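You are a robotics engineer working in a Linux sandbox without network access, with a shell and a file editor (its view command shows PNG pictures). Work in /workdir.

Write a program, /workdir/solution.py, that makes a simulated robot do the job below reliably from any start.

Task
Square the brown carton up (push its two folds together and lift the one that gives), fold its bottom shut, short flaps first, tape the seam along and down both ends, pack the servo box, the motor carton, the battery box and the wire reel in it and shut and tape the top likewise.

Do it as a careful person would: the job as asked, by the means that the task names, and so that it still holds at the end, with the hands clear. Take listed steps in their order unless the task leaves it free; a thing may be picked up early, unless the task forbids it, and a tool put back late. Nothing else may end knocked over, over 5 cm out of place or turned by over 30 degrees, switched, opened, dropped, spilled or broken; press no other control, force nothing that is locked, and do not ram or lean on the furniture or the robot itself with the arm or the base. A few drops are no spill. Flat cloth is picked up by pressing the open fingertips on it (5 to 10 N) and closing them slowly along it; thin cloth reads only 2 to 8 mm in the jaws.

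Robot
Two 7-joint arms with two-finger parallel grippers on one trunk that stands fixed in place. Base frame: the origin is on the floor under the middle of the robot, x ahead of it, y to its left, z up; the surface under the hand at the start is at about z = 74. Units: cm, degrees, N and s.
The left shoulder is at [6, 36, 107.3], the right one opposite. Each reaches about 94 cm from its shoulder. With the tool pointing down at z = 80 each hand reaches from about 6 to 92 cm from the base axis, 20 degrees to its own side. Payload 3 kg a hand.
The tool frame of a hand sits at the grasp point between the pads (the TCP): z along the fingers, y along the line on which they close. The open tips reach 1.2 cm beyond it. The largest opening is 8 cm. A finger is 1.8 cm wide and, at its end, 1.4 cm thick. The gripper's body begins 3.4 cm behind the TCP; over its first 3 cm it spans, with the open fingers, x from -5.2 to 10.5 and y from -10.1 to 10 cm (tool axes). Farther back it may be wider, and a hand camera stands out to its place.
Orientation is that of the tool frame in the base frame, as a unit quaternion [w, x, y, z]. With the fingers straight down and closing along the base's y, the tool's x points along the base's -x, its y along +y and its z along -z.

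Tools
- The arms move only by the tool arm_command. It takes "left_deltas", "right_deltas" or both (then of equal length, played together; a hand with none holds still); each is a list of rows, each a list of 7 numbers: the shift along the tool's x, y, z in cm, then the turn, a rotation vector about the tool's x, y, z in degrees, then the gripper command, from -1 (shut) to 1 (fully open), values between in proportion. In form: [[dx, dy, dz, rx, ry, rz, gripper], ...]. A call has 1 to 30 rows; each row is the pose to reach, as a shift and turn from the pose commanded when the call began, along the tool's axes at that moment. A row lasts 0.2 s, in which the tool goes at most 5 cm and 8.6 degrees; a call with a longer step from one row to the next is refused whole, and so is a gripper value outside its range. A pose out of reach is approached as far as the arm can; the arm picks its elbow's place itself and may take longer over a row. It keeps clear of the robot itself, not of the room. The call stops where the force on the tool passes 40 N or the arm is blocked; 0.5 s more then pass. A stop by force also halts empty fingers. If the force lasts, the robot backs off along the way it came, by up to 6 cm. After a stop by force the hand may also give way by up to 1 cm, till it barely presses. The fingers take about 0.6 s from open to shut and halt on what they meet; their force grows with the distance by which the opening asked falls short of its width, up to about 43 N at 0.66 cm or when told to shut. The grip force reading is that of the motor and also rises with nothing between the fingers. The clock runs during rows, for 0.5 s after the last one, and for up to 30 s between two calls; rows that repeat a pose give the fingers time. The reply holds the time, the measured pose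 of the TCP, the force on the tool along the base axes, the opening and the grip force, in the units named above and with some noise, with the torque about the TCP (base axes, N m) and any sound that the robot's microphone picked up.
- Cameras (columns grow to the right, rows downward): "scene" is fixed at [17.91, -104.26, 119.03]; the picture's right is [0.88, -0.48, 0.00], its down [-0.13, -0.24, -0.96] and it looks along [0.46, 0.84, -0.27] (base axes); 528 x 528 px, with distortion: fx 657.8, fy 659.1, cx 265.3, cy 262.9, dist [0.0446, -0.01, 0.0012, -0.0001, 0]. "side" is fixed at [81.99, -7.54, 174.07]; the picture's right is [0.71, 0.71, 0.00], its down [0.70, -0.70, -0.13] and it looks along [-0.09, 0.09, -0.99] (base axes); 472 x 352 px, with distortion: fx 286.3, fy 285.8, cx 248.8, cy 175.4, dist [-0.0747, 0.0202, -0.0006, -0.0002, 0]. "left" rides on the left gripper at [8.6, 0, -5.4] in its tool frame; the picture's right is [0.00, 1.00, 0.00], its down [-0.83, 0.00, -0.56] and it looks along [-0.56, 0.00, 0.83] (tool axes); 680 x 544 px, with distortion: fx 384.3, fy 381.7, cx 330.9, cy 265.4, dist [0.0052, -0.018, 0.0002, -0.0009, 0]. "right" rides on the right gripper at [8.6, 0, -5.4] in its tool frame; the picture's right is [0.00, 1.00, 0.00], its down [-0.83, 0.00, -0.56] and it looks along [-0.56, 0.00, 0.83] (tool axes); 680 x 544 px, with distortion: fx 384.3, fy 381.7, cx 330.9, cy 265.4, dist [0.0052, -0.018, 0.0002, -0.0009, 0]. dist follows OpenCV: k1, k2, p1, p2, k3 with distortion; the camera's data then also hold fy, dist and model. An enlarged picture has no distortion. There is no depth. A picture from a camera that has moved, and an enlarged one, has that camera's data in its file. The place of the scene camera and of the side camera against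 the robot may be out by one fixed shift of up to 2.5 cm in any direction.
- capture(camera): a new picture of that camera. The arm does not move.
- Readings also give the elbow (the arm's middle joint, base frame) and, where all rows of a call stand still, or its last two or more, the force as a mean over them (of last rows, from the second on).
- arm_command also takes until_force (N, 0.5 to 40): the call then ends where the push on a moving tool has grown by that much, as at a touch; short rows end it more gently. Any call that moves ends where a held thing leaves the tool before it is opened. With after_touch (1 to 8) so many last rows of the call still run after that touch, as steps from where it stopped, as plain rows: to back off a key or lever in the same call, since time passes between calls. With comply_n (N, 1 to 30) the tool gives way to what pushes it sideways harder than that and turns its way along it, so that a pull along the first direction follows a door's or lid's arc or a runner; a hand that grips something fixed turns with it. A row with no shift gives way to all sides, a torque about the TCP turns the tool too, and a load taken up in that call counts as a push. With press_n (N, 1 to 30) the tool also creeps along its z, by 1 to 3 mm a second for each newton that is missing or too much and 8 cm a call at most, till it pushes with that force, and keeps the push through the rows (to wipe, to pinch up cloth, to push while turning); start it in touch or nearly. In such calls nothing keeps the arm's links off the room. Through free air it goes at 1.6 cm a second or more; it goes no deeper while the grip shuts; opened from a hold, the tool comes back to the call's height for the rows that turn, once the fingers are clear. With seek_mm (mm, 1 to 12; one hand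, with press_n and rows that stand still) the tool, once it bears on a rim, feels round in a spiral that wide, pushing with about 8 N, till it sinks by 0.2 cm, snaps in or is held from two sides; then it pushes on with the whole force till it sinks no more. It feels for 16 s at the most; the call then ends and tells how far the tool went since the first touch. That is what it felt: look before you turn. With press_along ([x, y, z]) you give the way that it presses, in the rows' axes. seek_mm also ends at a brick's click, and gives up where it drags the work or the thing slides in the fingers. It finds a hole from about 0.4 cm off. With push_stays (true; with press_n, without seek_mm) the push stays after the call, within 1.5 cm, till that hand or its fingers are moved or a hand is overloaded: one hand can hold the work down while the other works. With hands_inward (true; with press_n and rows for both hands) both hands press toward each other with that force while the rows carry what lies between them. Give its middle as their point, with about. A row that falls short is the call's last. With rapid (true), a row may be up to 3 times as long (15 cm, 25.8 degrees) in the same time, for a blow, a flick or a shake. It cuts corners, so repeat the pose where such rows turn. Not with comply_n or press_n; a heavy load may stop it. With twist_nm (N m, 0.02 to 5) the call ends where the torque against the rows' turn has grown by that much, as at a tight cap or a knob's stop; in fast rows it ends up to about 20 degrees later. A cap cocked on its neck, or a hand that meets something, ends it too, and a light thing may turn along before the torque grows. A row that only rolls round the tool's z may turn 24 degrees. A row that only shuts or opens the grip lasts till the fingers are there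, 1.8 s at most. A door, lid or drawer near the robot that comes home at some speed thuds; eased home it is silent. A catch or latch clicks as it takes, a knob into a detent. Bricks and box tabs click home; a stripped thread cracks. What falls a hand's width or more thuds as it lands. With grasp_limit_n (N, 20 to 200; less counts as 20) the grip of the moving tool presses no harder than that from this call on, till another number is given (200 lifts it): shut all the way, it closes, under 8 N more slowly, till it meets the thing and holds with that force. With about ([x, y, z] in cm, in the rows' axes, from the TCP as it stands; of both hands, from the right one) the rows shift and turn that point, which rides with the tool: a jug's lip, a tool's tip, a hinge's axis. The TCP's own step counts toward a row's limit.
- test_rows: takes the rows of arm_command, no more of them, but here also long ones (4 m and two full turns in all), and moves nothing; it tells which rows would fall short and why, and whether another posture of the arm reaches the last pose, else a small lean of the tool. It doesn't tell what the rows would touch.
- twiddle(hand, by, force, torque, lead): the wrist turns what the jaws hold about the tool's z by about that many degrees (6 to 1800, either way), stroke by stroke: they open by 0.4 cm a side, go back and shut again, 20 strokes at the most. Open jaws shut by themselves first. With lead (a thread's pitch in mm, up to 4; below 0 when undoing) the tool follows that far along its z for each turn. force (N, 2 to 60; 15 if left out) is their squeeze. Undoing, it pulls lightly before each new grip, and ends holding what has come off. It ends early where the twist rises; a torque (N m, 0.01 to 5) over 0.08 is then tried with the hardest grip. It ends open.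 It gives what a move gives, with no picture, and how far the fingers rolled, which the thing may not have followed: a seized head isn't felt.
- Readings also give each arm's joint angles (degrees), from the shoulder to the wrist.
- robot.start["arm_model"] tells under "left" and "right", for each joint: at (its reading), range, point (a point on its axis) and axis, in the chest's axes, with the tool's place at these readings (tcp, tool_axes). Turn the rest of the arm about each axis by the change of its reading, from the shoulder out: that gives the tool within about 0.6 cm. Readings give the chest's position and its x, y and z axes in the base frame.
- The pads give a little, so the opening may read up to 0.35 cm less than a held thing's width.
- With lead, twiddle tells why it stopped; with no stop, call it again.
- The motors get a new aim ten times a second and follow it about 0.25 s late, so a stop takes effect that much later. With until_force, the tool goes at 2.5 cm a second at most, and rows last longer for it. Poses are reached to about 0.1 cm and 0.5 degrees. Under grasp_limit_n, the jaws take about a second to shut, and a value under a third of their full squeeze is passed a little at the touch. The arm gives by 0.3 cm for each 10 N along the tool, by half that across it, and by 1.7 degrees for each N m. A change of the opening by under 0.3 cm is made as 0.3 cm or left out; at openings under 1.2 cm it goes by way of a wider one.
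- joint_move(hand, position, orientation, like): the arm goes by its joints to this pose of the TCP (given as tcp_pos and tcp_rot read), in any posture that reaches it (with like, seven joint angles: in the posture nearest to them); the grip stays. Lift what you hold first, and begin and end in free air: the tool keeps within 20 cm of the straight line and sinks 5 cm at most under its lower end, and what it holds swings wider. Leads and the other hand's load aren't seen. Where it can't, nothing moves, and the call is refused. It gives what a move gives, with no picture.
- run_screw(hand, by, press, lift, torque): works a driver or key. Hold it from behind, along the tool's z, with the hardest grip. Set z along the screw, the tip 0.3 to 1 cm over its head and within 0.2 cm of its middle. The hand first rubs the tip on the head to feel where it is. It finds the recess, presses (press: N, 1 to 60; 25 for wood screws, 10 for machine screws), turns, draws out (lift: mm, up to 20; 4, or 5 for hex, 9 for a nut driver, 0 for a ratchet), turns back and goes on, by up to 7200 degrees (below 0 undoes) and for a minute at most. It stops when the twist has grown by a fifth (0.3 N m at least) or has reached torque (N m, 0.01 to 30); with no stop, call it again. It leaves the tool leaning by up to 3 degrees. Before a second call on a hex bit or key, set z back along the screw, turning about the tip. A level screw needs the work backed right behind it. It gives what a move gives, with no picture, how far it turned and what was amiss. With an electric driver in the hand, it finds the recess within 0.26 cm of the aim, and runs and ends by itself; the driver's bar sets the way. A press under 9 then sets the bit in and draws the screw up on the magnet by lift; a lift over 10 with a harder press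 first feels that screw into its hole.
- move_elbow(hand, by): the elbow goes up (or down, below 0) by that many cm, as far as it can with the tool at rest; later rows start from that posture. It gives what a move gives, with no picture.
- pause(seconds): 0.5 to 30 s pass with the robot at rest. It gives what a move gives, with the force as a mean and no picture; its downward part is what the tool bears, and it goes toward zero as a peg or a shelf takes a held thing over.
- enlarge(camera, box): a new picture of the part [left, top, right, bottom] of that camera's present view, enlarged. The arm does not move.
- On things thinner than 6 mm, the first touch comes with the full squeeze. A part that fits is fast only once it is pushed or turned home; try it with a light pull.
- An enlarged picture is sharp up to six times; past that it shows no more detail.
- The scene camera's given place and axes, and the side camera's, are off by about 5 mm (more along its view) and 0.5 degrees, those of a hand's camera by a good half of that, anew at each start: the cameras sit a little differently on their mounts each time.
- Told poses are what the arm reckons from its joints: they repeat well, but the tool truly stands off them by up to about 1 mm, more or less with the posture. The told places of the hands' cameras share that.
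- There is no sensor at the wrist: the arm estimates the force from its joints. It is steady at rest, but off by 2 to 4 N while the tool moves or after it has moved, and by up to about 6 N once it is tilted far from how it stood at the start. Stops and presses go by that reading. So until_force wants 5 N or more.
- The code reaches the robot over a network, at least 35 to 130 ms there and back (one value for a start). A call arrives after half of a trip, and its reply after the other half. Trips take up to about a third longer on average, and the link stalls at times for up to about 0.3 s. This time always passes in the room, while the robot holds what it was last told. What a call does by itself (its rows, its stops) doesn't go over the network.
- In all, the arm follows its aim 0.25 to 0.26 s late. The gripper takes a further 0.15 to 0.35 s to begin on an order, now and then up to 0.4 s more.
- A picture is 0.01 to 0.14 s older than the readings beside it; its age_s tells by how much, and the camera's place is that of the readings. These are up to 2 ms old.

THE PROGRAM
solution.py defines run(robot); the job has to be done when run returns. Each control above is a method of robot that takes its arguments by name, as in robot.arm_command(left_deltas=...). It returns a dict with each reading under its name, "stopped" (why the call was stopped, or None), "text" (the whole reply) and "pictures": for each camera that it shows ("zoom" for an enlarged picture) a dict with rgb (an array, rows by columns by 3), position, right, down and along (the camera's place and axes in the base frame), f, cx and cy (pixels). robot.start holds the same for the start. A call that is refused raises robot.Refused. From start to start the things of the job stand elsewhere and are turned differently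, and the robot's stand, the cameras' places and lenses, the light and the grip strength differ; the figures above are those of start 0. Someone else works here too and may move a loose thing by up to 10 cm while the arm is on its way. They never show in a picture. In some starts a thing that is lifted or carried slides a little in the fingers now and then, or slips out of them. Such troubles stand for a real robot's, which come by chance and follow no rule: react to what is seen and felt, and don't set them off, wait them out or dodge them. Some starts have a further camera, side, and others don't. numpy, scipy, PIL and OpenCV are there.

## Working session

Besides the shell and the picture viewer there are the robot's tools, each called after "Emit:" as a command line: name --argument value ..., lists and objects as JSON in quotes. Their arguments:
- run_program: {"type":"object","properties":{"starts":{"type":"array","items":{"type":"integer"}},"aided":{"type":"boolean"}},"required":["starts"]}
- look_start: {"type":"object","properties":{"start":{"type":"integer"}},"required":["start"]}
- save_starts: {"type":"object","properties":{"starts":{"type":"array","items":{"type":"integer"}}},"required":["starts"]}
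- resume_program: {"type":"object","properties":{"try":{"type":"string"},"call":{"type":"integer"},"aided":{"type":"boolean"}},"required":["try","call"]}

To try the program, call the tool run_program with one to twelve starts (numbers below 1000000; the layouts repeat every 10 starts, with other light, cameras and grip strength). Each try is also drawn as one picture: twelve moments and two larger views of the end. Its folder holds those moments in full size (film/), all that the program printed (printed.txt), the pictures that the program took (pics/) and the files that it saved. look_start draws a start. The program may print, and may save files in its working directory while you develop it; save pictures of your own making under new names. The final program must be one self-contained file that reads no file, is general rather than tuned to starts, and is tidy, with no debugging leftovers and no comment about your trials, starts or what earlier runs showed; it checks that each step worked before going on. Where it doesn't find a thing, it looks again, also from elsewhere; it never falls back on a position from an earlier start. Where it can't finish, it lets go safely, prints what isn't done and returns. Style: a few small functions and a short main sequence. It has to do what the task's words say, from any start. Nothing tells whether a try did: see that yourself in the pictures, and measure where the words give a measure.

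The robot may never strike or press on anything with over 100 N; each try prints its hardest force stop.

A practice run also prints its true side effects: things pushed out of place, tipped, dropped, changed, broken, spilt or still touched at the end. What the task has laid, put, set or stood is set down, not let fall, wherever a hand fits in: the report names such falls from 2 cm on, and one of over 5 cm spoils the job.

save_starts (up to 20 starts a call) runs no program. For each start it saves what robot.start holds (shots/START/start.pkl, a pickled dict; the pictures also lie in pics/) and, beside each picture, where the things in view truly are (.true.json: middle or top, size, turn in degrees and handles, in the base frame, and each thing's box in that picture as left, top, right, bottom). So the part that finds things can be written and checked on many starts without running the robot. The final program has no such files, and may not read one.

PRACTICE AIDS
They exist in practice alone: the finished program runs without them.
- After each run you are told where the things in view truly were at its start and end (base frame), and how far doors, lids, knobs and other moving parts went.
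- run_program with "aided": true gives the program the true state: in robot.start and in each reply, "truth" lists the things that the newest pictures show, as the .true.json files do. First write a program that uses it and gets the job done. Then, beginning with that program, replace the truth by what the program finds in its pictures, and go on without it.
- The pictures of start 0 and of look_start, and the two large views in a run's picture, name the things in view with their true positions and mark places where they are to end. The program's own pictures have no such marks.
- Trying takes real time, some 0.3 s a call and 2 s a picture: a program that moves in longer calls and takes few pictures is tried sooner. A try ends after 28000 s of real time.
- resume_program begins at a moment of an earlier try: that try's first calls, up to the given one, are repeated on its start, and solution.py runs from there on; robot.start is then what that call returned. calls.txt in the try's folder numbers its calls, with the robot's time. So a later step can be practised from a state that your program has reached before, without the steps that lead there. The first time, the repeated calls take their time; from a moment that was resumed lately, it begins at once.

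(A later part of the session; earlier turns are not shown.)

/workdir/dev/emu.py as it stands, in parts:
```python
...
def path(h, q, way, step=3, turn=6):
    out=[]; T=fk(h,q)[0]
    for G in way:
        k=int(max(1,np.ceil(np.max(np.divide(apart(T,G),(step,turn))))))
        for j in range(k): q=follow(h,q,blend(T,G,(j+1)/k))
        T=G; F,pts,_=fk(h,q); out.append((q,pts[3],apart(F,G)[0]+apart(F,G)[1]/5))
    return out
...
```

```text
truly, parts that move: brown carton back bottom flap turns from 90 (shut) to 0 (open) degrees: 0 at the start, -2.3 to 90.3 on the way, 90 at the end; brown carton right bottom flap turns from 90 (shut) to 0 (open) degrees: -0 at the start, -0 to 145.3 on the way, 89.7 at the end; brown carton back wall turns from 90 (shut) to 0 (open) degrees: 178 at the start, 45 to 178 on the way, 91 at the end; brown carton front bottom flap turns from 90 (shut) to 0 (open) degrees: 0 at the start, 0 to 90.3 on the way, 90 at the end; brown carton left bottom flap turns from 90 (shut) to 0 (open) degrees: 0 at the start, 0 to 148.5 on the way, 89.7 at the end; brown carton left wall turns from 90 (shut) to 0 (open) degrees: 2 at the start, 2 to 135 on the way, 89 at the end; brown carton back top flap turns from 90 (shut) to 0 (open) degrees: 0 at the start, -115.6 to 90.3 on the way, 90.2 at the end; brown carton front top flap turns from 90 (shut) to 0 (open) degrees: 0 at the start, -113.7 to 90.3 on the way, 90.3 at the end
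Done: the carton is packed and taped.

start 103: the program ran to its end; ended at 758 s after 408 calls; force stops 0; side effects: none; picture: runs/066_start103/film.png
truly, at the start (base frame, cm): brown carton middle [67.0, 2.5, 74.2], turned -81.0 degrees; servo box middle [74.5, 27.1, 76.1], turned -174.0 degrees; brown carton inside top [62.6, 1.7, 81.8], turned -81.0 degrees; motor carton middle [65.7, 27.1, 75.9], turned -92.0 degrees; battery box middle [74.1, 37.8, 76.0], turned 177.0 degrees; wire reel middle [65.1, 37.7, 76.0], turned -178.0 degrees; brown carton back wall middle [69.4, -12.3, 75.1], turned to 178.0 degrees (shut 90.0, open 0.0); brown carton back bottom flap middle [60.7, -13.8, 75.1], turned to 0.0 degrees (shut 90.0, open 0.0); brown carton left wall middle [66.4, 5.9, 74.8], turned to 2.0 degrees (shut 90.0, open 0.0); brown carton front bottom flap middle [58.2, 1.0, 74.2], turned to 0.0 degrees (shut 90.0, open 0.0); brown carton left bottom flap middle [58.0, 4.5, 74.8], turned to 0.0 degrees (shut 90.0, open 0.0); brown carton right wall middle [70.0, -15.8, 74.4], turned to 2.0 degrees (shut 90.0, open 0.0); brown carton back top flap middle [78.2, -10.9, 75.1], turned to 0.0 degrees (shut 90.0, open 0.0); brown carton right bottom flap middle [61.6, -17.2, 74.4], turned to -0.0 degrees (shut 90.0, open 0.0); brown carton front top flap middle [75.7, 3.9, 74.2], turned to 0.0 degrees (shut 90.0, open 0.0); brown carton left top flap middle [74.8, 7.3, 74.8], turned to 0.0 degrees (shut 90.0, open 0.0)
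truly, at the end (base frame, cm): brown carton middle [67.0, 4.2, 79.2], turned -20.0 degrees; servo box middle [65.8, 0.7, 76.0], turned -111.0 degrees; brown carton inside top [64.3, -3.0, 74.8], turned -20.0 degrees; motor carton middle [63.3, -6.4, 75.8], turned 70.0 degrees; battery box middle [63.2, -6.3, 78.9], turned 69.0 degrees; wire reel middle [65.8, 0.4, 79.3], turned 160.0 degrees; red tape gun middle [73.3, -31.7, 76.9], turned 2.0 degrees; brown carton right top flap middle [71.3, -5.7, 83.9], turned to 90.0 degrees (shut 90.0, open 0.0); brown carton back top flap middle [63.3, -6.7, 84.3], turned to 90.2 degrees (shut 90.0, open 0.0); brown carton back wall middle [61.9, -10.3, 79.2], turned to 91.4 degrees (shut 90.0, open 0.0); brown carton right wall middle [74.9, -7.0, 79.2], turned to 88.6 degrees (shut 90.0, open 0.0); brown carton front top flap middle [65.6, 0.6, 84.3], turned to 90.3 degrees (shut 90.0, open 0.0); brown carton back bottom flap middle [63.3, -6.7, 74.2], turned to 90.0 degrees (shut 90.0, open 0.0); brown carton left top flap middle [57.6, -0.4, 83.9], turned to 90.0 degrees (shut 90.0, open 0.0); teal t-shirt middle [93.3, -50.7, 78.4], its own corners (two of the hem, then the upper outer ends) [[92.4, -41.3, 74.4], [95.2, -51.7, 74.2], [80.4, -42.6, 75.2], [99.2, -43.8, 74.1]], the middle of its top edge [90.0, -61.7, 74.4], 12% lying open; brown carton front bottom flap middle [65.6, 0.6, 74.2], turned to 90.0 degrees (shut 90.0, open 0.0)
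truly, parts that move: brown carton back wall turns from 90 (shut) to 0 (open) degrees: 178 at the start, 45 to 178 on the way, 91.4 at the end; brown carton back bottom flap turns from 90 (shut) to 0 (open) degrees: 0 at the start, -2.2 to 90.3 on the way, 90 at the end; brown carton left wall turns from 90 (shut) to 0 (open) degrees: 2 at the start, 2 to 135 on the way, 88.6 at the end; brown carton front bottom flap turns from 90 (shut) to 0 (open) degrees: 0 at the start, 0 to 90.3 on the way, 90 at the end; brown carton left bottom flap turns from 90 (shut) to 0 (open) degrees: 0 at the start, 0 to 147.1 on the way, 89.7 at the end; brown carton right wall turns from 90 (shut) to 0 (open) degrees: 2 at the start, 2 to 135 on the way, 88.6 at the end; brown carton back top flap turns from 90 (shut) to 0 (open) degrees: 0 at the start, -115.2 to 90.3 on the way, 90.2 at the end; brown carton right bottom flap turns from 90 (shut) to 0 (open) degrees: -0 at the start, -0 to 147.6 on the way, 89.7 at the end
Done: the carton is packed and taped.

start 104: the program ran to its end; ended at 795 s after 431 calls; force stops 0; side effects: none; picture: runs/066_start104/film.png
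truly, at the start (base frame, cm): brown carton middle [68.0, 4.9, 74.2], turned -69.0 degrees; servo box middle [78.4, 28.1, 76.1], turned 176.0 degrees; brown carton inside top [63.8, 3.3, 81.8], turned -69.0 degrees; motor carton middle [69.7, 29.6, 75.9], turned -102.0 degrees; battery box middle [79.8, 38.7, 76.0], turned 167.0 degrees; wire reel middle [70.9, 40.1, 76.0], turned 172.0 degrees; brown carton back bottom flap middle [65.0, -12.2, 75.1], turned to 0.0 degrees (shut 90.0, open 0.0); brown carton right bottom flap middle [66.6, -15.4, 74.4], turned to -0.0 degrees (shut 90.0, open 0.0); brown carton back wall middle [73.3, -9.1, 75.1], turned to 178.0 degrees (shut 90.0, open 0.0); red tape gun middle [73.5, -27.1, 76.9], turned 3.0 degrees; brown carton right wall middle [74.6, -12.4, 74.4], turned to 2.0 degrees (shut 90.0, open 0.0); brown carton front bottom flap middle [59.7, 1.8, 74.2], turned to 0.0 degrees (shut 90.0, open 0.0); spares tray middle [74.8, 34.1, 74.6], turned 172.0 degrees; brown carton back top flap middle [81.6, -5.9, 75.1], turned to 0.0 degrees (shut 90.0, open 0.0); brown carton left bottom flap middle [58.8, 5.2, 74.8], turned to 0.0 degrees (shut 90.0, open 0.0); brown carton left wall middle [66.7, 8.2, 74.8], turned to 2.0 degrees (shut 90.0, open 0.0)
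truly, at the end (base frame, cm): brown carton middle [66.4, 5.5, 79.2], turned -19.0 degrees; servo box middle [65.4, 1.8, 76.0], turned -109.0 degrees; brown carton inside top [63.9, -1.8, 74.8], turned -19.0 degrees; motor carton middle [63.0, -5.3, 75.8], turned 71.0 degrees; battery box middle [63.0, -5.3, 78.9], turned -109.0 degrees; wire reel middle [65.4, 1.7, 79.3], turned 151.0 degrees; red tape gun middle [73.1, -27.2, 76.9], turned 3.0 degrees; brown carton right top flap middle [70.9, -4.3, 83.9], turned to 90.0 degrees (shut 90.0, open 0.0); brown carton back top flap middle [62.8, -5.5, 84.3], turned to 90.2 degrees (shut 90.0, open 0.0); brown carton back wall middle [61.5, -9.1, 79.2], turned to 90.7 degrees (shut 90.0, open 0.0); brown carton right wall middle [74.5, -5.5, 79.2], turned to 89.3 degrees (shut 90.0, open 0.0); brown carton front top flap middle [65.2, 1.8, 84.3], turned to 90.3 degrees (shut 90.0, open 0.0); brown carton left top flap middle [57.0, 0.6, 83.9], turned to 90.0 degrees (shut 90.0, open 0.0); brown carton back bottom flap middle [62.8, -5.5, 74.2], turned to 90.0 degrees (shut 90.0, open 0.0); brown carton front bottom flap middle [65.2, 1.8, 74.2], turned to 90.0 degrees (shut 90.0, open 0.0); brown carton left wall middle [53.4, 1.8, 79.2], turned to 89.3 degrees (shut 90.0, open 0.0)
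truly, parts that move: brown carton back bottom flap turns from 90 (shut) to 0 (open) degrees: 0 at the start, -2.3 to 90.3 on the way, 90 at the end; brown carton right bottom flap turns from 90 (shut) to 0 (open) degrees: -0 at the start, -0 to 146.8 on the way, 89.7 at the end; brown carton back wall turns from 90 (shut) to 0 (open) degrees: 178 at the start, 45 to 178 on the way, 90.7 at the end; brown carton right wall turns from 90 (shut) to 0 (open) degrees: 2 at the start, 2 to 135 on the way, 89.3 at the end; brown carton front bottom flap turns from 90 (shut) to 0 (open) degrees: 0 at the start, 0 to 90.3 on the way, 90 at the end; brown carton back top flap turns from 90 (shut) to 0 (open) degrees: 0 at the start, -115.4 to 90.3 on the way, 90.2 at the end; brown carton left bottom flap turns from 90 (shut) to 0 (open) degrees: 0 at the start, 0 to 148.6 on the way, 89.7 at the end; brown carton left wall turns from 90 (shut) to 0 (open) degrees: 2 at the start, 2 to 135 on the way, 89.3 at the end
tape the bottom: stopped in row 6 (right hand): the held thing left the tool; the commanded pose is now the measured one
Done: the carton is packed and taped.

start 105: the program ran to its end; ended at 784 s after 409 calls; force stops 0; side effects: none; picture: runs/066_start105/film.png
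truly, at the start (base frame, cm): brown carton middle [74.5, 2.2, 74.2], turned -104.0 degrees; servo box middle [68.8, 35.2, 76.1], turned 128.0 degrees; brown carton inside top [70.2, 3.2, 81.8], turned -104.0 degrees; motor carton middle [64.1, 42.7, 75.9], turned -150.0 degrees; battery box middle [77.7, 41.1, 76.0], turned 119.0 degrees; wire reel middle [72.8, 48.7, 76.0], turned 124.0 degrees; spares tray middle [70.9, 41.9, 74.6], turned 124.0 degrees; brown carton back bottom flap middle [62.4, -10.3, 75.1], turned to 0.0 degrees (shut 90.0, open 0.0); brown carton right bottom flap middle [61.9, -13.9, 74.4], turned to -0.0 degrees (shut 90.0, open 0.0); brown carton back wall middle [71.0, -12.4, 75.1], turned to 178.0 degrees (shut 90.0, open 0.0); brown carton right wall middle [70.2, -15.9, 74.4], turned to 2.0 degrees (shut 90.0, open 0.0); brown carton front bottom flap middle [65.9, 4.2, 74.2], turned to 0.0 degrees (shut 90.0, open 0.0); brown carton left bottom flap middle [67.1, 7.6, 74.8], turned to 0.0 degrees (shut 90.0, open 0.0); brown carton back top flap middle [79.6, -14.5, 75.1], turned to 0.0 degrees (shut 90.0, open 0.0); brown carton right top flap middle [78.4, -17.8, 74.4], turned to -0.0 degrees (shut 90.0, open 0.0); brown carton left wall middle [75.3, 5.6, 74.8], turned to 2.0 degrees (shut 90.0, open 0.0)
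truly, at the end (base frame, cm): brown carton middle [66.8, 3.3, 79.2], turned -21.0 degrees; servo box middle [65.6, -0.2, 76.0], turned 69.0 degrees; brown carton inside top [64.1, -3.9, 74.8], turned -21.0 degrees; motor carton middle [62.9, -7.3, 75.8], turned -111.0 degrees; battery box middle [63.1, -7.0, 78.9], turned -111.0 degrees; wire reel middle [65.6, -0.5, 79.3], turned 92.0 degrees; red tape gun middle [72.3, -34.2, 76.9], turned 0.0 degrees; brown carton right top flap middle [71.1, -6.6, 83.9], turned to 90.0 degrees (shut 90.0, open 0.0); brown carton back top flap middle [62.9, -7.6, 84.3], turned to 90.2 degrees (shut 90.0, open 0.0); brown carton back wall middle [61.6, -11.2, 79.2], turned to 90.9 degrees (shut 90.0, open 0.0); brown carton right wall middle [74.7, -7.9, 79.2], turned to 89.1 degrees (shut 90.0, open 0.0); brown carton front top flap middle [65.5, -0.3, 84.3], turned to 90.3 degrees (shut 90.0, open 0.0); brown carton right bottom flap middle [71.1, -6.6, 74.5], turned to 89.7 degrees (shut 90.0, open 0.0); brown carton back bottom flap middle [62.9, -7.6, 74.2], turned to 90.0 degrees (shut 90.0, open 0.0); brown carton left top flap middle [57.3, -1.3, 83.9], turned to 90.0 degrees (shut 90.0, open 0.0); teal t-shirt middle [93.3, -50.7, 78.4], its own corners (two of the hem, then the upper outer ends) [[92.4, -41.3, 74.4], [95.2, -51.7, 74.2], [80.4, -42.6, 75.2], [99.2, -43.8, 74.1]], the middle of its top edge [90.0, -61.7, 74.4], 12% lying open
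truly, parts that move: brown carton back bottom flap turns from 90 (shut) to 0 (open) degrees: 0 at the start, -2.3 to 90.3 on the way, 90 at the end; brown carton right bottom flap turns from 90 (shut) to 0 (open) degrees: -0 at the start, -0 to 144.6 on the way, 89.7 at the end; brown carton back wall turns from 90 (shut) to 0 (open) degrees: 178 at the start, 45 to 178 on the way, 90.9 at the end; brown carton right wall turns from 90 (shut) to 0 (open) degrees: 2 at the start, 2 to 135 on the way, 89.1 at the end; brown carton front bottom flap turns from 90 (shut) to 0 (open) degrees: 0 at the start, 0 to 90.3 on the way, 90 at the end; brown carton left bottom flap turns from 90 (shut) to 0 (open) degrees: 0 at the start, 0 to 152.1 on the way, 89.7 at the end; brown carton back top flap turns from 90 (shut) to 0 (open) degrees: 0 at the start, -114.8 to 90.3 on the way, 90.2 at the end; brown carton right top flap turns from 90 (shut) to 0 (open) degrees: -0 at the start, -68.7 to 145.2 on the way, 90 at the end
Done: the carton is packed and taped.

start 106: the program ran to its end; ended at 785 s after 424 calls; force stops 0; side effects: none; picture: runs/066_start106/film.png
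truly, at the start (base frame, cm): brown carton middle [73.4, 0.3, 74.2], turned -110.0 degrees; servo box middle [75.9, 36.7, 76.1], turned -9.0 degrees; brown carton inside top [69.2, 1.9, 81.8], turned -110.0 degrees; motor carton middle [84.4, 34.5, 75.9], turned 73.0 degrees; battery box middle [73.6, 26.2, 76.0], turned -18.0 degrees; wire reel middle [82.3, 24.1, 76.0], turned -13.0 degrees; brown carton back bottom flap middle [59.8, -10.7, 75.1], turned to 0.0 degrees (shut 90.0, open 0.0); brown carton right bottom flap middle [59.0, -14.1, 74.4], turned to -0.0 degrees (shut 90.0, open 0.0); brown carton back wall middle [68.2, -13.8, 75.1], turned to 178.0 degrees (shut 90.0, open 0.0); brown carton right wall middle [67.0, -17.1, 74.4], turned to 2.0 degrees (shut 90.0, open 0.0); brown carton back top flap middle [76.5, -16.8, 75.1], turned to 0.0 degrees (shut 90.0, open 0.0); brown carton right top flap middle [74.9, -20.0, 74.4], turned to -0.0 degrees (shut 90.0, open 0.0); brown carton front bottom flap middle [65.0, 3.4, 74.2], turned to 0.0 degrees (shut 90.0, open 0.0); brown carton left bottom flap middle [66.6, 6.5, 74.8], turned to 0.0 degrees (shut 90.0, open 0.0); brown carton left wall middle [74.6, 3.6, 74.8], turned to 2.0 degrees (shut 90.0, open 0.0); spares tray middle [79.0, 30.4, 74.6], turned -13.0 degrees
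truly, at the end (base frame, cm): brown carton middle [66.9, 0.9, 79.2], turned -20.0 degrees; servo box middle [65.7, -2.7, 76.0], turned -110.0 degrees; brown carton inside top [64.2, -6.3, 74.8], turned -20.0 degrees; motor carton middle [63.1, -9.7, 75.8], turned -110.0 degrees; battery box middle [63.2, -9.7, 78.9], turned 69.0 degrees; wire reel middle [65.7, -2.9, 79.3], turned -24.0 degrees; red tape gun middle [84.2, -39.1, 76.9], turned -17.0 degrees; brown carton right top flap middle [71.1, -8.9, 83.9], turned to 90.0 degrees (shut 90.0, open 0.0); brown carton right wall middle [74.7, -10.2, 79.2], turned to 89.5 degrees (shut 90.0, open 0.0); brown carton back top flap middle [62.9, -10.0, 84.3], turned to 90.2 degrees (shut 90.0, open 0.0); brown carton back wall middle [61.6, -13.6, 79.2], turned to 90.5 degrees (shut 90.0, open 0.0); brown carton right bottom flap middle [71.1, -8.9, 74.5], turned to 89.7 degrees (shut 90.0, open 0.0); teal t-shirt middle [98.2, -60.7, 78.4], its own corners (two of the hem, then the upper outer ends) [[97.4, -51.3, 74.4], [100.1, -61.8, 74.2], [85.3, -52.7, 75.2], [104.2, -53.8, 74.1]], the middle of its top edge [95.0, -71.8, 74.4], 12% lying open; brown carton front top flap middle [65.5, -2.7, 84.3], turned to 90.3 degrees (shut 90.0, open 0.0); brown carton left top flap middle [57.3, -3.7, 83.9], turned to 90.0 degrees (shut 90.0, open 0.0); brown carton back bottom flap middle [62.9, -10.0, 74.2], turned to 90.0 degrees (shut 90.0, open 0.0)
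truly, parts that move: brown carton back bottom flap turns from 90 (shut) to 0 (open) degrees: 0 at the start, -2.3 to 90.3 on the way, 90 at the end; brown carton right bottom flap turns from 90 (shut) to 0 (open) degrees: -0 at the start, -0 to 151.6 on the way, 89.7 at the end; brown carton back wall turns from 90 (shut) to 0 (open) degrees: 178 at the start, 45 to 178 on the way, 90.5 at the end; brown carton right wall turns from 90 (shut) to 0 (open) degrees: 2 at the start, 2 to 135 on the way, 89.5 at the end; brown carton back top flap turns from 90 (shut) to 0 (open) degrees: 0 at the start, -114.7 to 90.3 on the way, 90.2 at the end; brown carton right top flap turns from 90 (shut) to 0 (open) degrees: -0 at the start, -69.3 to 145 on the way, 90 at the end; brown carton front bottom flap turns from 90 (shut) to 0 (open) degrees: 0 at the start, 0 to 90.3 on the way, 90 at the end; brown carton left bottom flap turns from 90 (shut) to 0 (open) degrees: 0 at the start, 0 to 143.2 on the way, 89.7 at the end
pack the motor carton: the motor carton has been moved
Done: the carton is packed and taped.

start 107: the program ran to its end; ended at 739 s after 406 calls; force stops 0; side effects: none; picture: runs/066_start107/film.png
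truly, at the start (base frame, cm): brown carton middle [71.0, 0.5, 74.2], turned -90.0 degrees; servo box middle [66.9, 36.7, 76.1], turned 76.0 degrees; brown carton inside top [66.5, 0.5, 81.8], turned -90.0 degrees; motor carton middle [69.9, 45.0, 75.9], turned 158.0 degrees; battery box middle [77.1, 33.4, 76.0], turned 67.0 degrees; wire reel middle [80.1, 41.9, 76.0], turned 72.0 degrees; brown carton back bottom flap middle [62.1, -14.5, 75.1], turned to 0.0 degrees (shut 90.0, open 0.0); brown carton front bottom flap middle [62.1, 0.5, 74.2], turned to 0.0 degrees (shut 90.0, open 0.0); brown carton left bottom flap middle [62.5, 4.0, 74.8], turned to 0.0 degrees (shut 90.0, open 0.0); brown carton right bottom flap middle [62.5, -18.0, 74.4], turned to -0.0 degrees (shut 90.0, open 0.0); brown carton back wall middle [71.0, -14.5, 75.1], turned to 178.0 degrees (shut 90.0, open 0.0); brown carton left wall middle [71.0, 4.0, 74.8], turned to 2.0 degrees (shut 90.0, open 0.0); brown carton right wall middle [71.0, -18.0, 74.4], turned to 2.0 degrees (shut 90.0, open 0.0); spares tray middle [73.5, 39.2, 74.6], turned 72.0 degrees; brown carton back top flap middle [79.9, -14.5, 75.1], turned to 0.0 degrees (shut 90.0, open 0.0); brown carton front top flap middle [79.9, 0.5, 74.2], turned to 0.0 degrees (shut 90.0, open 0.0)
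truly, at the end (base frame, cm): brown carton middle [67.0, 1.0, 79.2], turned -20.0 degrees; servo box middle [65.8, -2.3, 76.0], turned 69.0 degrees; brown carton inside top [64.4, -6.2, 74.8], turned -20.0 degrees; motor carton middle [63.1, -9.7, 75.8], turned -111.0 degrees; battery box middle [63.2, -9.6, 78.9], turned -111.0 degrees; wire reel middle [65.8, -2.7, 79.3], turned 46.0 degrees; red tape gun middle [72.3, -39.4, 76.9], turned 0.0 degrees; brown carton back top flap middle [63.1, -9.8, 84.3], turned to 90.2 degrees (shut 90.0, open 0.0); brown carton right top flap middle [71.3, -8.8, 83.9], turned to 90.0 degrees (shut 90.0, open 0.0); brown carton back wall middle [61.7, -13.4, 79.2], turned to 90.3 degrees (shut 90.0, open 0.0); brown carton right wall middle [74.9, -10.1, 79.2], turned to 89.7 degrees (shut 90.0, open 0.0); brown carton front top flap middle [65.7, -2.5, 84.3], turned to 90.3 degrees (shut 90.0, open 0.0); teal t-shirt middle [93.3, -55.7, 78.4], its own corners (two of the hem, then the upper outer ends) [[92.4, -46.3, 74.4], [95.2, -56.7, 74.2], [80.4, -47.6, 75.2], [99.2, -48.8, 74.1]], the middle of its top edge [90.0, -66.7, 74.4], 12% lying open; brown carton back bottom flap middle [63.1, -9.8, 74.2], turned to 90.0 degrees (shut 90.0, open 0.0); brown carton left top flap middle [57.5, -3.6, 83.9], turned to 90.0 degrees (shut 90.0, open 0.0); brown carton front bottom flap middle [65.7, -2.5, 74.2], turned to 90.0 degrees (shut 90.0, open 0.0)
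truly, parts that move: brown carton back bottom flap turns from 90 (shut) to 0 (open) degrees: 0 at the start, -2.2 to 90.3 on the way, 90 at the end; brown carton front bottom flap turns from 90 (shut) to 0 (open) degrees: 0 at the start, 0 to 90.3 on the way, 90 at the end; brown carton left bottom flap turns from 90 (shut) to 0 (open) degrees: 0 at the start, 0 to 147.1 on the way, 89.7 at the end; brown carton right bottom flap turns from 90 (shut) to 0 (open) degrees: -0 at the start, -0 to 149.6 on the way, 89.7 at the end; brown carton back wall turns from 90 (shut) to 0 (open) degrees: 178 at the start, 45 to 178 on the way, 90.3 at the end; brown carton left wall turns from 90 (shut) to 0 (open) degrees: 2 at the start, 2 to 135 on the way, 89.7 at the end; brown carton right wall turns from 90 (shut) to 0 (open) degrees: 2 at the start, 2 to 135 on the way, 89.7 at the end; brown carton back top flap turns from 90 (shut) to 0 (open) degrees: 0 at the start, -115.2 to 90.3 on the way, 90.2 at the end
Done: the carton is packed and taped.

start 108: the program ran to its end; ended at 774 s after 424 calls; force stops 0; side effects: none; picture: runs/066_start108/film.png
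truly, at the start (base frame, cm): brown carton middle [73.4, -0.6, 74.2], turned -100.0 degrees; servo box middle [83.5, 19.9, 76.1], turned -179.0 degrees; brown carton inside top [69.0, 0.2, 81.8], turned -100.0 degrees; motor carton middle [74.8, 20.7, 75.9], turned -97.0 degrees; battery box middle [84.1, 30.6, 76.0], turned 172.0 degrees; wire reel middle [75.1, 31.3, 76.0], turned 177.0 degrees; brown carton back bottom flap middle [62.1, -13.8, 75.1], turned to 0.0 degrees (shut 90.0, open 0.0); brown carton back wall middle [70.8, -15.3, 75.1], turned to 178.0 degrees (shut 90.0, open 0.0); brown carton front bottom flap middle [64.7, 1.0, 74.2], turned to 0.0 degrees (shut 90.0, open 0.0); brown carton left bottom flap middle [65.7, 4.4, 74.8], turned to 0.0 degrees (shut 90.0, open 0.0); brown carton left wall middle [74.0, 2.9, 74.8], turned to 2.0 degrees (shut 90.0, open 0.0); spares tray middle [79.4, 25.7, 74.6], turned 177.0 degrees; brown carton back top flap middle [79.5, -16.9, 75.1], turned to 0.0 degrees (shut 90.0, open 0.0); brown carton front top flap middle [82.2, -2.1, 74.2], turned to 0.0 degrees (shut 90.0, open 0.0); brown carton left top flap middle [82.4, 1.4, 74.8], turned to 0.0 degrees (shut 90.0, open 0.0)
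truly, at the end (base frame, cm): brown carton middle [66.9, -1.6, 79.2], turned -20.0 degrees; servo box middle [65.9, -5.0, 76.0], turned -109.0 degrees; brown carton inside top [64.3, -8.8, 74.8], turned -20.0 degrees; motor carton middle [63.3, -12.2, 75.8], turned 70.0 degrees; battery box middle [63.3, -12.1, 78.9], turned 70.0 degrees; wire reel middle [65.9, -5.0, 79.3], turned 169.0 degrees; red tape gun middle [78.0, -36.6, 76.9], turned -11.0 degrees; brown carton right top flap middle [71.2, -11.3, 83.9], turned to 90.0 degrees (shut 90.0, open 0.0); brown carton back top flap middle [63.0, -12.4, 84.3], turned to 90.2 degrees (shut 90.0, open 0.0); brown carton right wall middle [74.8, -12.6, 79.2], turned to 90.0 degrees (shut 90.0, open 0.0); brown carton back wall middle [61.7, -16.0, 79.2], turned to 90.0 degrees (shut 90.0, open 0.0); brown carton front top flap middle [65.6, -5.2, 84.3], turned to 90.3 degrees (shut 90.0, open 0.0); brown carton back bottom flap middle [63.0, -12.4, 74.2], turned to 90.0 degrees (shut 90.0, open 0.0); teal t-shirt middle [93.2, -55.7, 78.4], its own corners (two of the hem, then the upper outer ends) [[92.4, -46.3, 74.4], [95.2, -56.8, 74.2], [80.3, -47.7, 75.2], [99.2, -48.8, 74.1]], the middle of its top edge [90.0, -66.8, 74.4], 12% lying open; brown carton left top flap middle [57.4, -6.3, 83.9], turned to 90.0 degrees (shut 90.0, open 0.0); brown carton front bottom flap middle [65.6, -5.2, 74.2], turned to 90.0 degrees (shut 90.0, open 0.0)
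truly, parts that move: brown carton back bottom flap turns from 90 (shut) to 0 (open) degrees: 0 at the start, -2.4 to 90.3 on the way, 90 at the end; brown carton back wall turns from 90 (shut) to 0 (open) degrees: 178 at the start, 45 to 178 on the way, 90 at the end; brown carton front bottom flap turns from 90 (shut) to 0 (open) degrees: 0 at the start, 0 to 90.3 on the way, 90 at the end; brown carton left bottom flap turns from 90 (shut) to 0 (open) degrees: 0 at the start, 0 to 144.8 on the way, 89.7 at the end; brown carton left wall turns from 90 (shut) to 0 (open) degrees: 2 at the start, 2 to 135 on the way, 90 at the end; brown carton back top flap turns from 90 (shut) to 0 (open) degrees: 0 at the start, -115 to 90.3 on the way, 90.2 at the end; brown carton front top flap turns from 90 (shut) to 0 (open) degrees: 0 at the start, -113.7 to 90.3 on the way, 90.3 at the end; brown carton left top flap turns from 90 (shut) to 0 (open) degrees: 0 at the start, -59.4 to 147.7 on the way, 90 at the end
pack the wire reel: the wire reel has been moved
Done: the carton is packed and taped.

start 109: the program ran to its end; ended at 776 s after 408 calls; force stops 0; side effects: none; picture: runs/066_start109/film.png
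truly, at the start (base frame, cm): brown carton middle [68.7, -10.2, 74.2], turned -73.0 degrees; servo box middle [79.0, 24.1, 76.1], turned -174.0 degrees; brown carton inside top [64.5, -11.5, 81.8], turned -73.0 degrees; motor carton middle [70.2, 24.0, 75.9], turned -92.0 degrees; battery box middle [78.5, 34.8, 76.0], turned 177.0 degrees; wire reel middle [69.5, 34.6, 76.0], turned -178.0 degrees; brown carton front bottom flap middle [60.2, -12.8, 74.2], turned to 0.0 degrees (shut 90.0, open 0.0); brown carton left bottom flap middle [59.6, -9.3, 74.8], turned to 0.0 degrees (shut 90.0, open 0.0); brown carton back bottom flap middle [64.7, -27.1, 75.1], turned to 0.0 degrees (shut 90.0, open 0.0); brown carton right bottom flap middle [66.1, -30.4, 74.4], turned to -0.0 degrees (shut 90.0, open 0.0); brown carton left wall middle [67.7, -6.8, 74.8], turned to 2.0 degrees (shut 90.0, open 0.0); brown carton back wall middle [73.2, -24.5, 75.1], turned to 178.0 degrees (shut 90.0, open 0.0); spares tray middle [74.3, 29.4, 74.6], turned -178.0 degrees; brown carton left top flap middle [75.8, -4.3, 74.8], turned to 0.0 degrees (shut 90.0, open 0.0); brown carton front top flap middle [77.2, -7.6, 74.2], turned to 0.0 degrees (shut 90.0, open 0.0); red tape gun middle [68.7, -43.0, 76.9], turned -6.0 degrees
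truly, at the end (base frame, cm): brown carton middle [67.0, 1.9, 79.2], turned -20.0 degrees; servo box middle [65.9, -1.6, 76.0], turned -110.0 degrees; brown carton inside top [64.4, -5.3, 74.8], turned -20.0 degrees; motor carton middle [63.4, -8.7, 75.8], turned 70.0 degrees; battery box middle [63.3, -8.7, 78.9], turned 70.0 degrees; wire reel middle [66.0, -1.8, 79.3], turned 164.0 degrees; red tape gun middle [68.7, -43.2, 76.9], turned -6.0 degrees; brown carton back top flap middle [63.2, -9.0, 84.3], turned to 90.2 degrees (shut 90.0, open 0.0); brown carton back wall middle [61.9, -12.6, 79.2], turned to 90.6 degrees (shut 90.0, open 0.0); brown carton right top flap middle [71.3, -7.9, 83.9], turned to 90.0 degrees (shut 90.0, open 0.0); brown carton right wall middle [74.9, -9.2, 79.2], turned to 89.4 degrees (shut 90.0, open 0.0); brown carton front top flap middle [65.7, -1.7, 84.3], turned to 90.3 degrees (shut 90.0, open 0.0); brown carton left top flap middle [57.5, -2.8, 83.9], turned to 90.0 degrees (shut 90.0, open 0.0); brown carton back bottom flap middle [63.2, -9.0, 74.2], turned to 90.0 degrees (shut 90.0, open 0.0); teal t-shirt middle [93.3, -60.7, 78.4], its own corners (two of the hem, then the upper outer ends) [[92.4, -51.3, 74.4], [95.2, -61.7, 74.2], [80.4, -52.6, 75.2], [99.2, -53.8, 74.1]], the middle of its top edge [90.0, -71.7, 74.4], 12% lying open; brown carton left wall middle [53.9, -1.5, 79.2], turned to 89.4 degrees (shut 90.0, open 0.0)
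truly, parts that move: brown carton front bottom flap turns from 90 (shut) to 0 (open) degrees: 0 at the start, 0 to 90.3 on the way, 90 at the end; brown carton left bottom flap turns from 90 (shut) to 0 (open) degrees: 0 at the start, 0 to 146.7 on the way, 89.7 at the end; brown carton back bottom flap turns from 90 (shut) to 0 (open) degrees: 0 at the start, -2.2 to 90.3 on the way, 90 at the end; brown carton right bottom flap turns from 90 (shut) to 0 (open) degrees: -0 at the start, -0 to 149 on the way, 89.7 at the end; brown carton left wall turns from 90 (shut) to 0 (open) degrees: 2 at the start, 2 to 135 on the way, 89.4 at the end; brown carton back wall turns from 90 (shut) to 0 (open) degrees: 178 at the start, 45 to 178 on the way, 90.6 at the end; brown carton left top flap turns from 90 (shut) to 0 (open) degrees: 0 at the start, -61.2 to 147.4 on the way, 90 at the end; brown carton front top flap turns from 90 (shut) to 0 (open) degrees: 0 at the start, -114.7 to 90.3 on the way, 90.3 at the end
Done: the carton is packed and taped.
```

View /workdir/runs/066_start100/film.png

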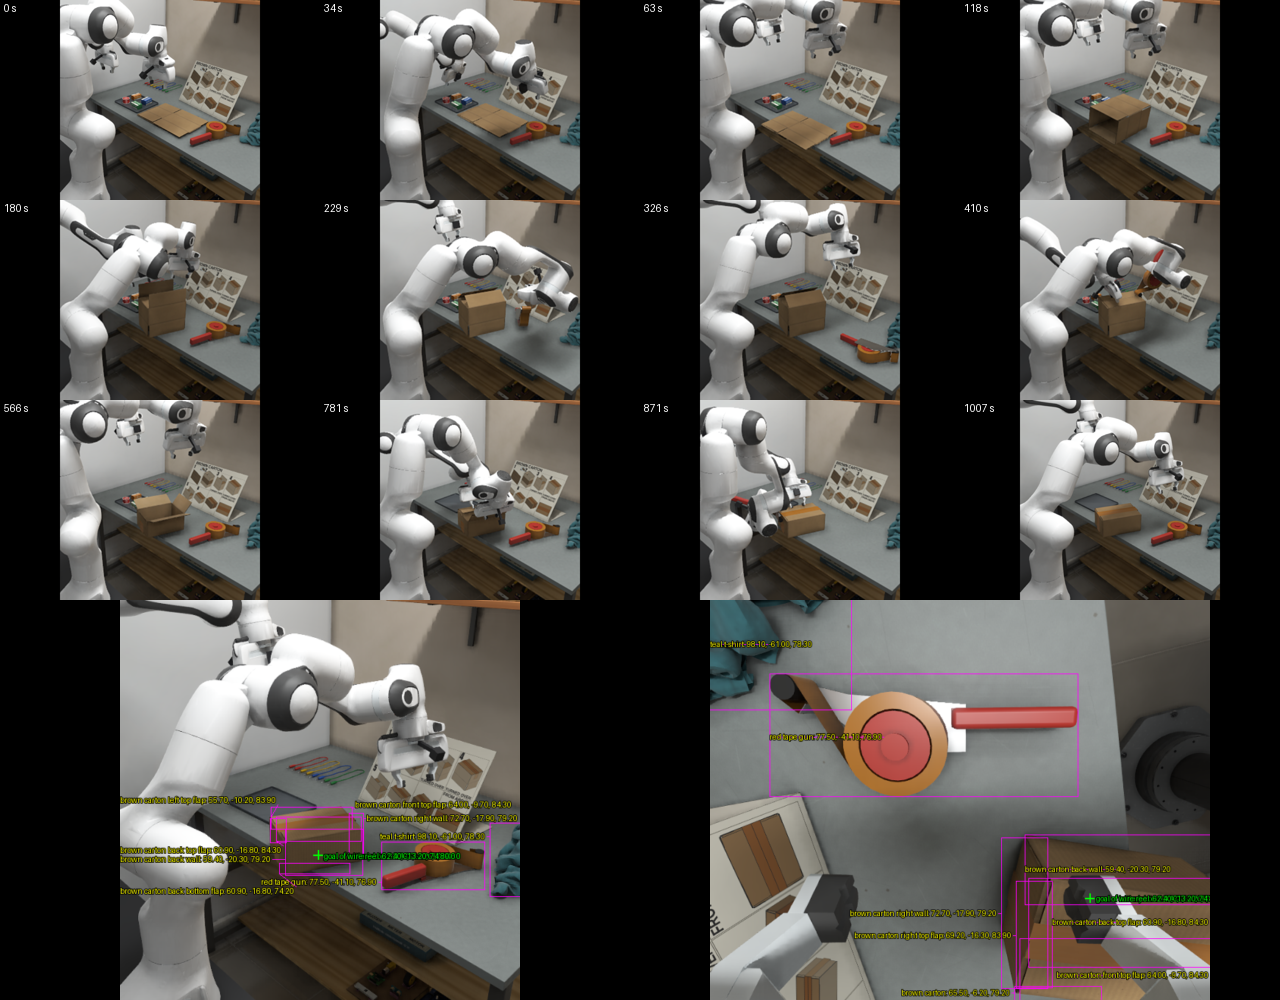

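```bash
cd /workdir; ls runs/066_start100 runs/066_start100/pics | tr '\n' ' '; echo; cat dev/mont.py; tail -30 runs/066_start101/calls.txt; ls runs/066_start101/pics | tail -24 | tr '\n' ' '
```

```text
runs/066_start100: calls.txt film film.png pics printed.txt solution.py  runs/066_start100/pics: 000_left.json 000_left.png 000_right.json 000_right.png 000_scene.json 000_scene.png 000_side.json 000_side.png 002_right.json 002_right.png 005_right.json 005_right.png 007_right.json 007_right.png 010_right.json 010_right.png 012_left.json 012_left.png 015_left.json 015_left.png 017_left.json 017_left.png 020_left.json 020_left.png 022_left.json 022_left.png 025_left.json 025_left.png 027_left.json 027_left.png 029_left.json 029_left.png 033_left.json 033_left.png 036_left.json 036_left.png 041_left.json 041_left.png 042_right.json 042_right.png 051_left.json 051_left.png 052_right.json 052_right.png 053_left.json 053_left.png 054_right.json 054_right.png 059_left.json 059_left.png 060_right.json 060_right.png 078_left.json 078_left.png 079_right.json 079_right.png 080_left.json 080_left.png 081_right.json 081_right.png 098_left.json 098_left.png 099_right.json 099_right.png 100_left.json 100_left.png 101_right.json 101_right.png 115_left.json 115_left.png 116_right.json 116_right.png 126_left.json 126_left.png 127_right.json 127_right.png 128_left.json 128_left.png 129_right.json 129_right.png 131_right.json 131_right.png 133_right.json 133_right.png 136_right.json 136_right.png 139_right.json 139_right.png 152_left.json 152_left.png 153_right.json 153_right.png 155_right.json 155_right.png 157_right.json 157_right.png 159_right.json 159_right.png 160_right.json 160_right.png 170_left.json 170_left.png 171_right.json 171_right.png 173_right.json 173_right.png 175_right.json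 175_right.png 187_left.json 187_left.png 188_right.json 188_right.png 191_right.json 191_right.png 193_right.json 193_right.png 208_left.json 208_left.png 209_right.json 209_right.png 211_right.json 211_right.png 213_right.json 213_right.png 215_right.json 215_right.png 218_right.json 218_right.png 221_right.json 221_right.png 259_right.json 259_right.png 268_left.json 268_left.png 269_right.json 269_right.png 271_left.json 271_left.png 272_right.json 272_right.png 276_left.json 276_left.png 277_right.json 277_right.png 279_right.json 279_right.png 282_right.json 282_right.png 286_left.json 286_left.png 287_right.json 287_right.png 303_left.json 303_left.png 304_right.json 304_right.png 305_left.json 305_left.png 306_right.json 306_right.png 316_left.json 316_left.png 317_right.json 317_right.png 318_left.json 318_left.png 319_right.json 319_right.png 331_left.json 331_left.png 332_right.json 332_right.png 333_left.json 333_left.png 334_right.json 334_right.png 336_left.json 336_left.png 338_left.json 338_left.png 341_left.json 341_left.png 353_left.json 353_left.png 354_right.json 354_right.png 355_left.json 355_left.png 356_right.json 356_right.png 358_left.json 358_left.png 360_left.json 360_left.png 363_left.json 363_left.png 375_left.json 375_left.png 376_right.json 376_right.png 377_left.json 377_left.png 378_right.json 378_right.png 380_left.json 380_left.png 382_left.json 382_left.png 386_left.json 386_left.png 398_left.json 398_left.png 399_right.json 399_right.png 400_left.json 400_left.png 401_right.json 401_right.png 404_left.json 404_left.png 406_left.json 406_left.png 409_left.json 409_left.png 420_left.json 420_left.png 421_right.json 421_right.png 422_left.json 422_left.png 423_right.json 423_right.png 435_left.json 435_left.png 436_right.json 436_right.png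 451_left.json 451_left.png 452_right.json 452_right.png 453_left.json 453_left.png 454_right.json 454_right.png 456_right.json 456_right.png 458_right.json 458_right.png 460_right.json 460_right.png 463_right.json 463_right.png 466_right.json 466_right.png 503_right.json 503_right.png 514_left.json 514_left.png 515_right.json 515_right.png 517_left.json 517_left.png 518_right.json 518_right.png 522_left.json 522_left.png 523_right.json 523_right.png 526_right.json 526_right.png 528_right.json 528_right.png 538_left.json 538_left.png 539_right.json 539_right.png 541_right.json 541_right.png 543_right.json 543_right.png 557_left.json 557_left.png 558_right.json 558_right.png 560_right.json 560_right.png 562_right.json 562_right.png 
import sys
from PIL import Image
out=sys.argv[1]; cols=int(sys.argv[2]); w=int(sys.argv[3]); fs=sys.argv[4:]
ims=[Image.open(f).convert('RGB') for f in fs]
ims=[im.resize((w,int(im.height*w/im.width)),Image.LANCZOS) for im in ims]
h=max(im.height for im in ims)
W=Image.new('RGB',(w*cols,h*((len(ims)+cols-1)//cols)))
for i,im in enumerate(ims): W.paste(im,((i%cols)*w,(i//cols)*h))
W.save(out)
383 726.3 s arm_command
384 727.1 s arm_command
385 728.9 s arm_command
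386 732.6 s arm_command
387 734.4 s arm_command
388 736.0 s arm_command
389 737.4 s arm_command
390 741.5 s arm_command
391 741.6 s capture
392 747.0 s arm_command
393 749.0 s arm_command
394 750.3 s arm_command
395 751.7 s arm_command
396 754.4 s arm_command
397 755.6 s joint_move
398 756.5 s joint_move
399 756.7 s capture
400 756.8 s capture
401 760.7 s arm_command
402 760.9 s capture
403 761.0 s capture
404 764.2 s arm_command
405 765.8 s joint_move
406 766.6 s joint_move
407 766.8 s capture
408 767.0 s capture
409 769.9 s arm_command
410 770.0 s capture
411 772.9 s arm_command
412 773.0 s capture
390_right.json 390_right.png 393_right.json 393_right.png 396_right.json 396_right.png 438_right.json 438_right.png 446_left.json 446_left.png 447_right.json 447_right.png 450_left.json 450_left.png 451_right.json 451_right.png 455_left.json 455_left.png 456_right.json 456_right.png 458_right.json 458_right.png 460_right.json 460_right.png 
```

```bash
cd /workdir; cat > tmp/verify.py <<'E'
import sys,glob,json,os,cv2,numpy as np
batch=sys.argv[1]; starts=sys.argv[2:]
rows=[]
for s in starts:
    d=f'runs/{batch}_start{s}/pics'
    pairs=[]
    for f in sorted(glob.glob(d+'/*_left.json')):
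        n=int(os.path.basename(f).split('_')[0])
        g=f'{d}/{n+1:03d}_right.json'
        if n==0 or not os.path.exists(g): continue
        a,b=json.load(open(f)),json.load(open(g))
        pa,pb=np.array(a['position']),np.array(b['position'])
        pairs.append((n,pa,pb))
    tape=[(n,pa[2]) for n,pa,pb in pairs if pb[0]-pa[0]>35]
    bottom=[n for n,z in tape if z>106.5]; top=[n for n,z in tape if z<=106.5]
    print(s,bottom,top)
    tiles=[]
    for lst in (bottom,top):
        for k,c in ((0,'left'),(1,'right')):
            if lst:
                im=cv2.imread(f'{d}/{lst[-1]+k:03d}_{c}.png')[150:520,170:500]
            else: im=np.zeros((370,330,3),np.uint8)
            tiles.append(cv2.resize(im,(198,222),interpolation=cv2.INTER_AREA))
    row=np.hstack(tiles); cv2.putText(row,s,(3,18),0,0.6,(0,255,255),2); rows.append(row)
if len(rows)%2: rows.append(0*rows[0])
cv2.imwrite('tmp/v.jpg',np.vstack([np.hstack(rows[i:i+2]) for i in range(0,len(rows),2)]),[cv2.IMWRITE_JPEG_QUALITY,90])
E
python3 tmp/verify.py 066 100 101 102 103 104 105 106 107 108 109
```

```text
100 [271] [517]
101 [199] [450]
102 [198] [446]
103 [195] [446]
104 [221] [469]
105 [196] [447]
106 [195] [462]
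107 [195] [443]
108 [196] [462]
109 [197] [446]
```

View /workdir/tmp/v.jpg

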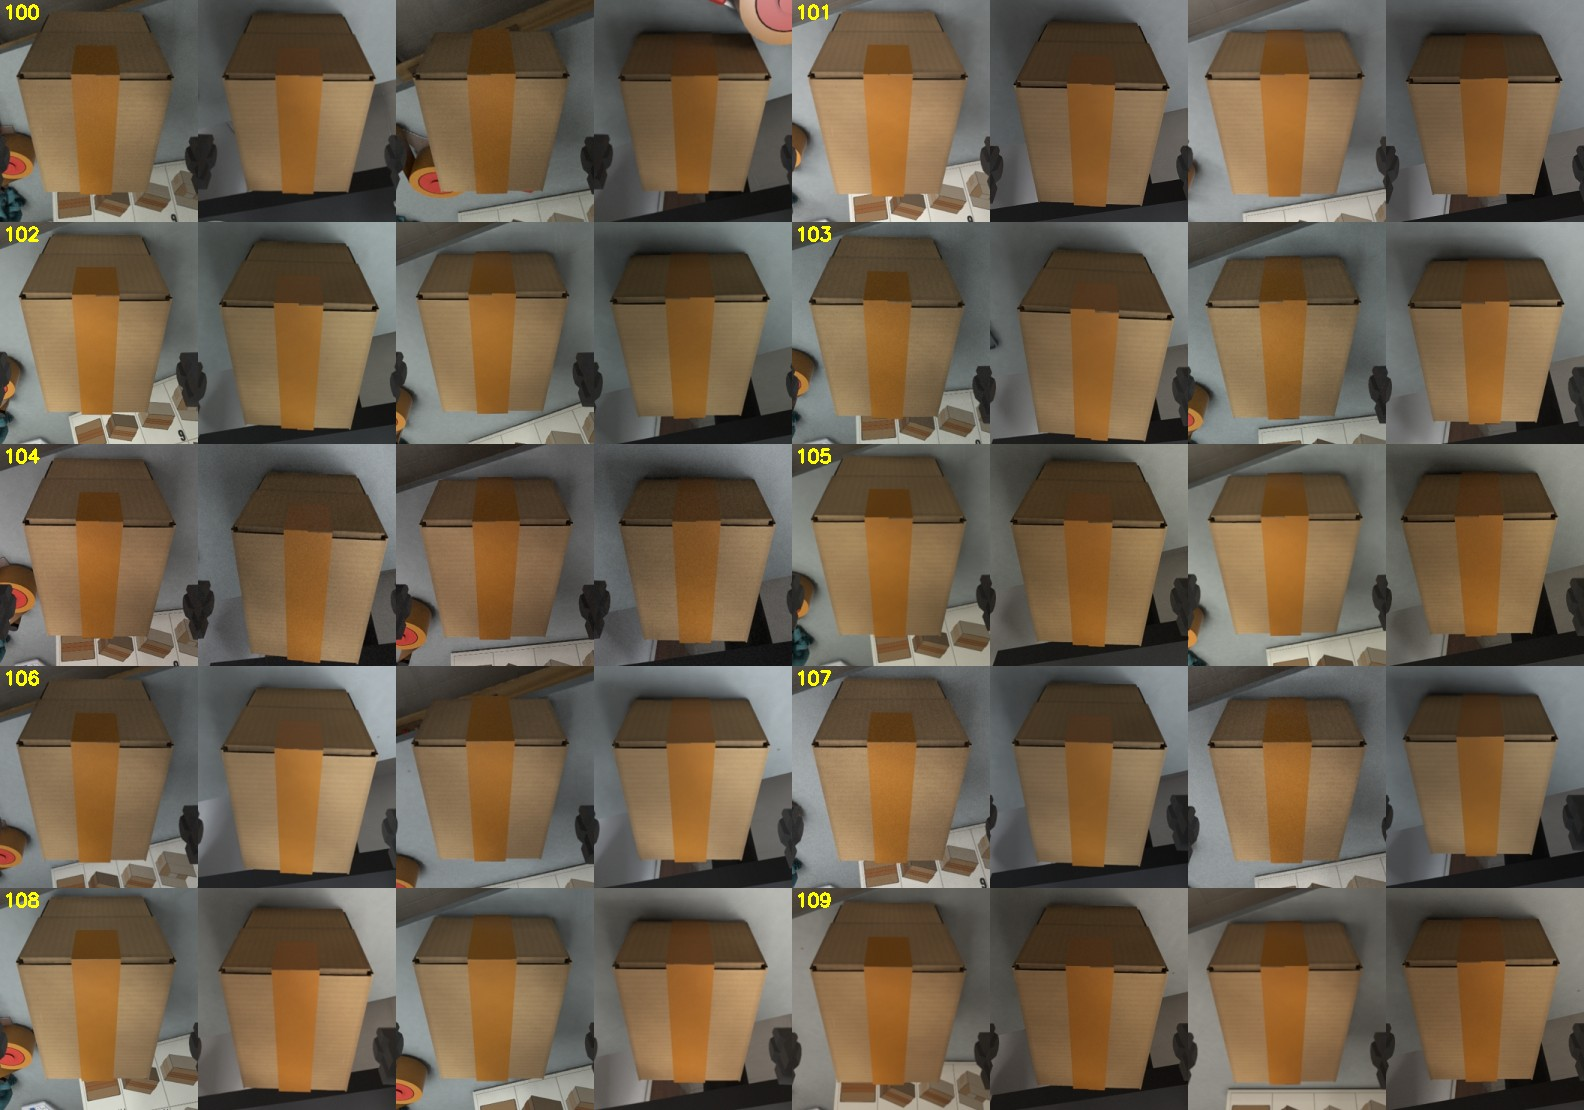

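```bash
cd /workdir; awk '{ if (length($0)>120) print FNR": "$0}' dev/main.py; grep -m2 "FOUND tape gun" runs/065_start90/detail.txt; wc dev/main.py
```

```text
39: LABELLED = {"orange": (45, 80, 0.3, 9), "red": (-15, 25, 0.3, 9), "green": (130, 170, 0.2, 9), "blue": (-160, -100, 0.2, 9)}
156:         return View(self.call("capture", camera=hand)["pictures"][hand], self.aim[hand][:3, :3] @ self.camera_offset[hand])
203:         """Swings the elbow to the right while the hand stays: the left one off the wall, the right one off the left arm."""
214:         lens = np.array([[picture["f"], 0, picture["cx"]], [0, picture.get("fy", picture["f"]), picture["cy"]], [0, 0, 1]])
294:     """The carton's twelve panels, given the angle of its corners and how far the lower and the upper flaps are folded in."""
375:     """Fits solids that lie on the table, one of them in line with the point seen. Returns their frame and the overlap."""
382:     numbers, overlap = fit([view], colour, lambda *at: [carried(frame(*at), solid) for solid in solids], guesses, (0.5, 0.5, 5))
389:     The forms pair each way of lying, the usual one first, with the solids that then show. Returns the frame and the way.
437:     stances = [placed((HUB[0], 0, ROLL_RADIUS), rot(Y, pitch) @ rot(X, -90), (*HUB[:2], HANDLE[2])) for pitch in (-21, 20, 48)]
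459:     """Calibrates the hand cameras. Returns a work place with room between the tape gun and the parts, and the gun's frame."""
530:     arms.both(*opened(np.linspace(132, 105, 6)[1:]), *[on_folds(frame, a, 0.3, rock, 0.2) for a, rock in way_back], step=0.8)
638:         return [at_long(carton.frame, side, on_flap(X, a, np.interp(a, (-70, -40, 30, 80), (7.5, 6, 6, 4.6)), 1.2) + shift,
708:     """Slides a carton that has been knocked aside back to its place, with the open fingers round two opposite corners."""
710:         corners = [blend(frame, goal, share) @ pose(np.multiply((SHORT, LONG, 0), side / 2), rot(Z, 45)) for side in SIDES]
767:     expect(any("snap" in roll((near + 0.2, -4.15, lean), step=0.5, turn=3) for lean in (38, 34, 30)), "the tape is not cut")
774:     """Looks from both ends at points along the strip: by how much their colour is stronger than the card beside them."""
824:     """The gun's frame, if it lies fit to be taken. A fallen gun is instead tipped flat, slid clear or laid as it was."""
860:     """The right hand's way as it raises the handle and draws the gun back; lifted level, the gun would sag in the grip."""
914:     """The left hand's poses on a part, the best first, each with its opening and how far it is off the part's middle."""
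925:     """Grips a part where its neighbours leave room. Returns the hand's pose there and the part's corners in its frame."""
930:         expect(norm(shift_of(arms, ["left"], part.colour, part_solids(size), frame)) < 0.75, f"the {part.name} has been moved")
956:     bed = carton.frame @ pose((part.edge - side * np.max(side * corners[:, 0]), 0, part.bed - TOP - corners[:, 2].min()), turn)
982:     for clear, hand, side in sorted(((lift_clear(arms, hand), hand, side) for hand, side in zip(HANDS, SIDES)), reverse=True):
   FOUND tape gun 1 [ 76.93 -40.97] -13
   FOUND tape gun 1 [ 76.86 -40.65] -14
 1029  6419 49090 dev/main.py
```

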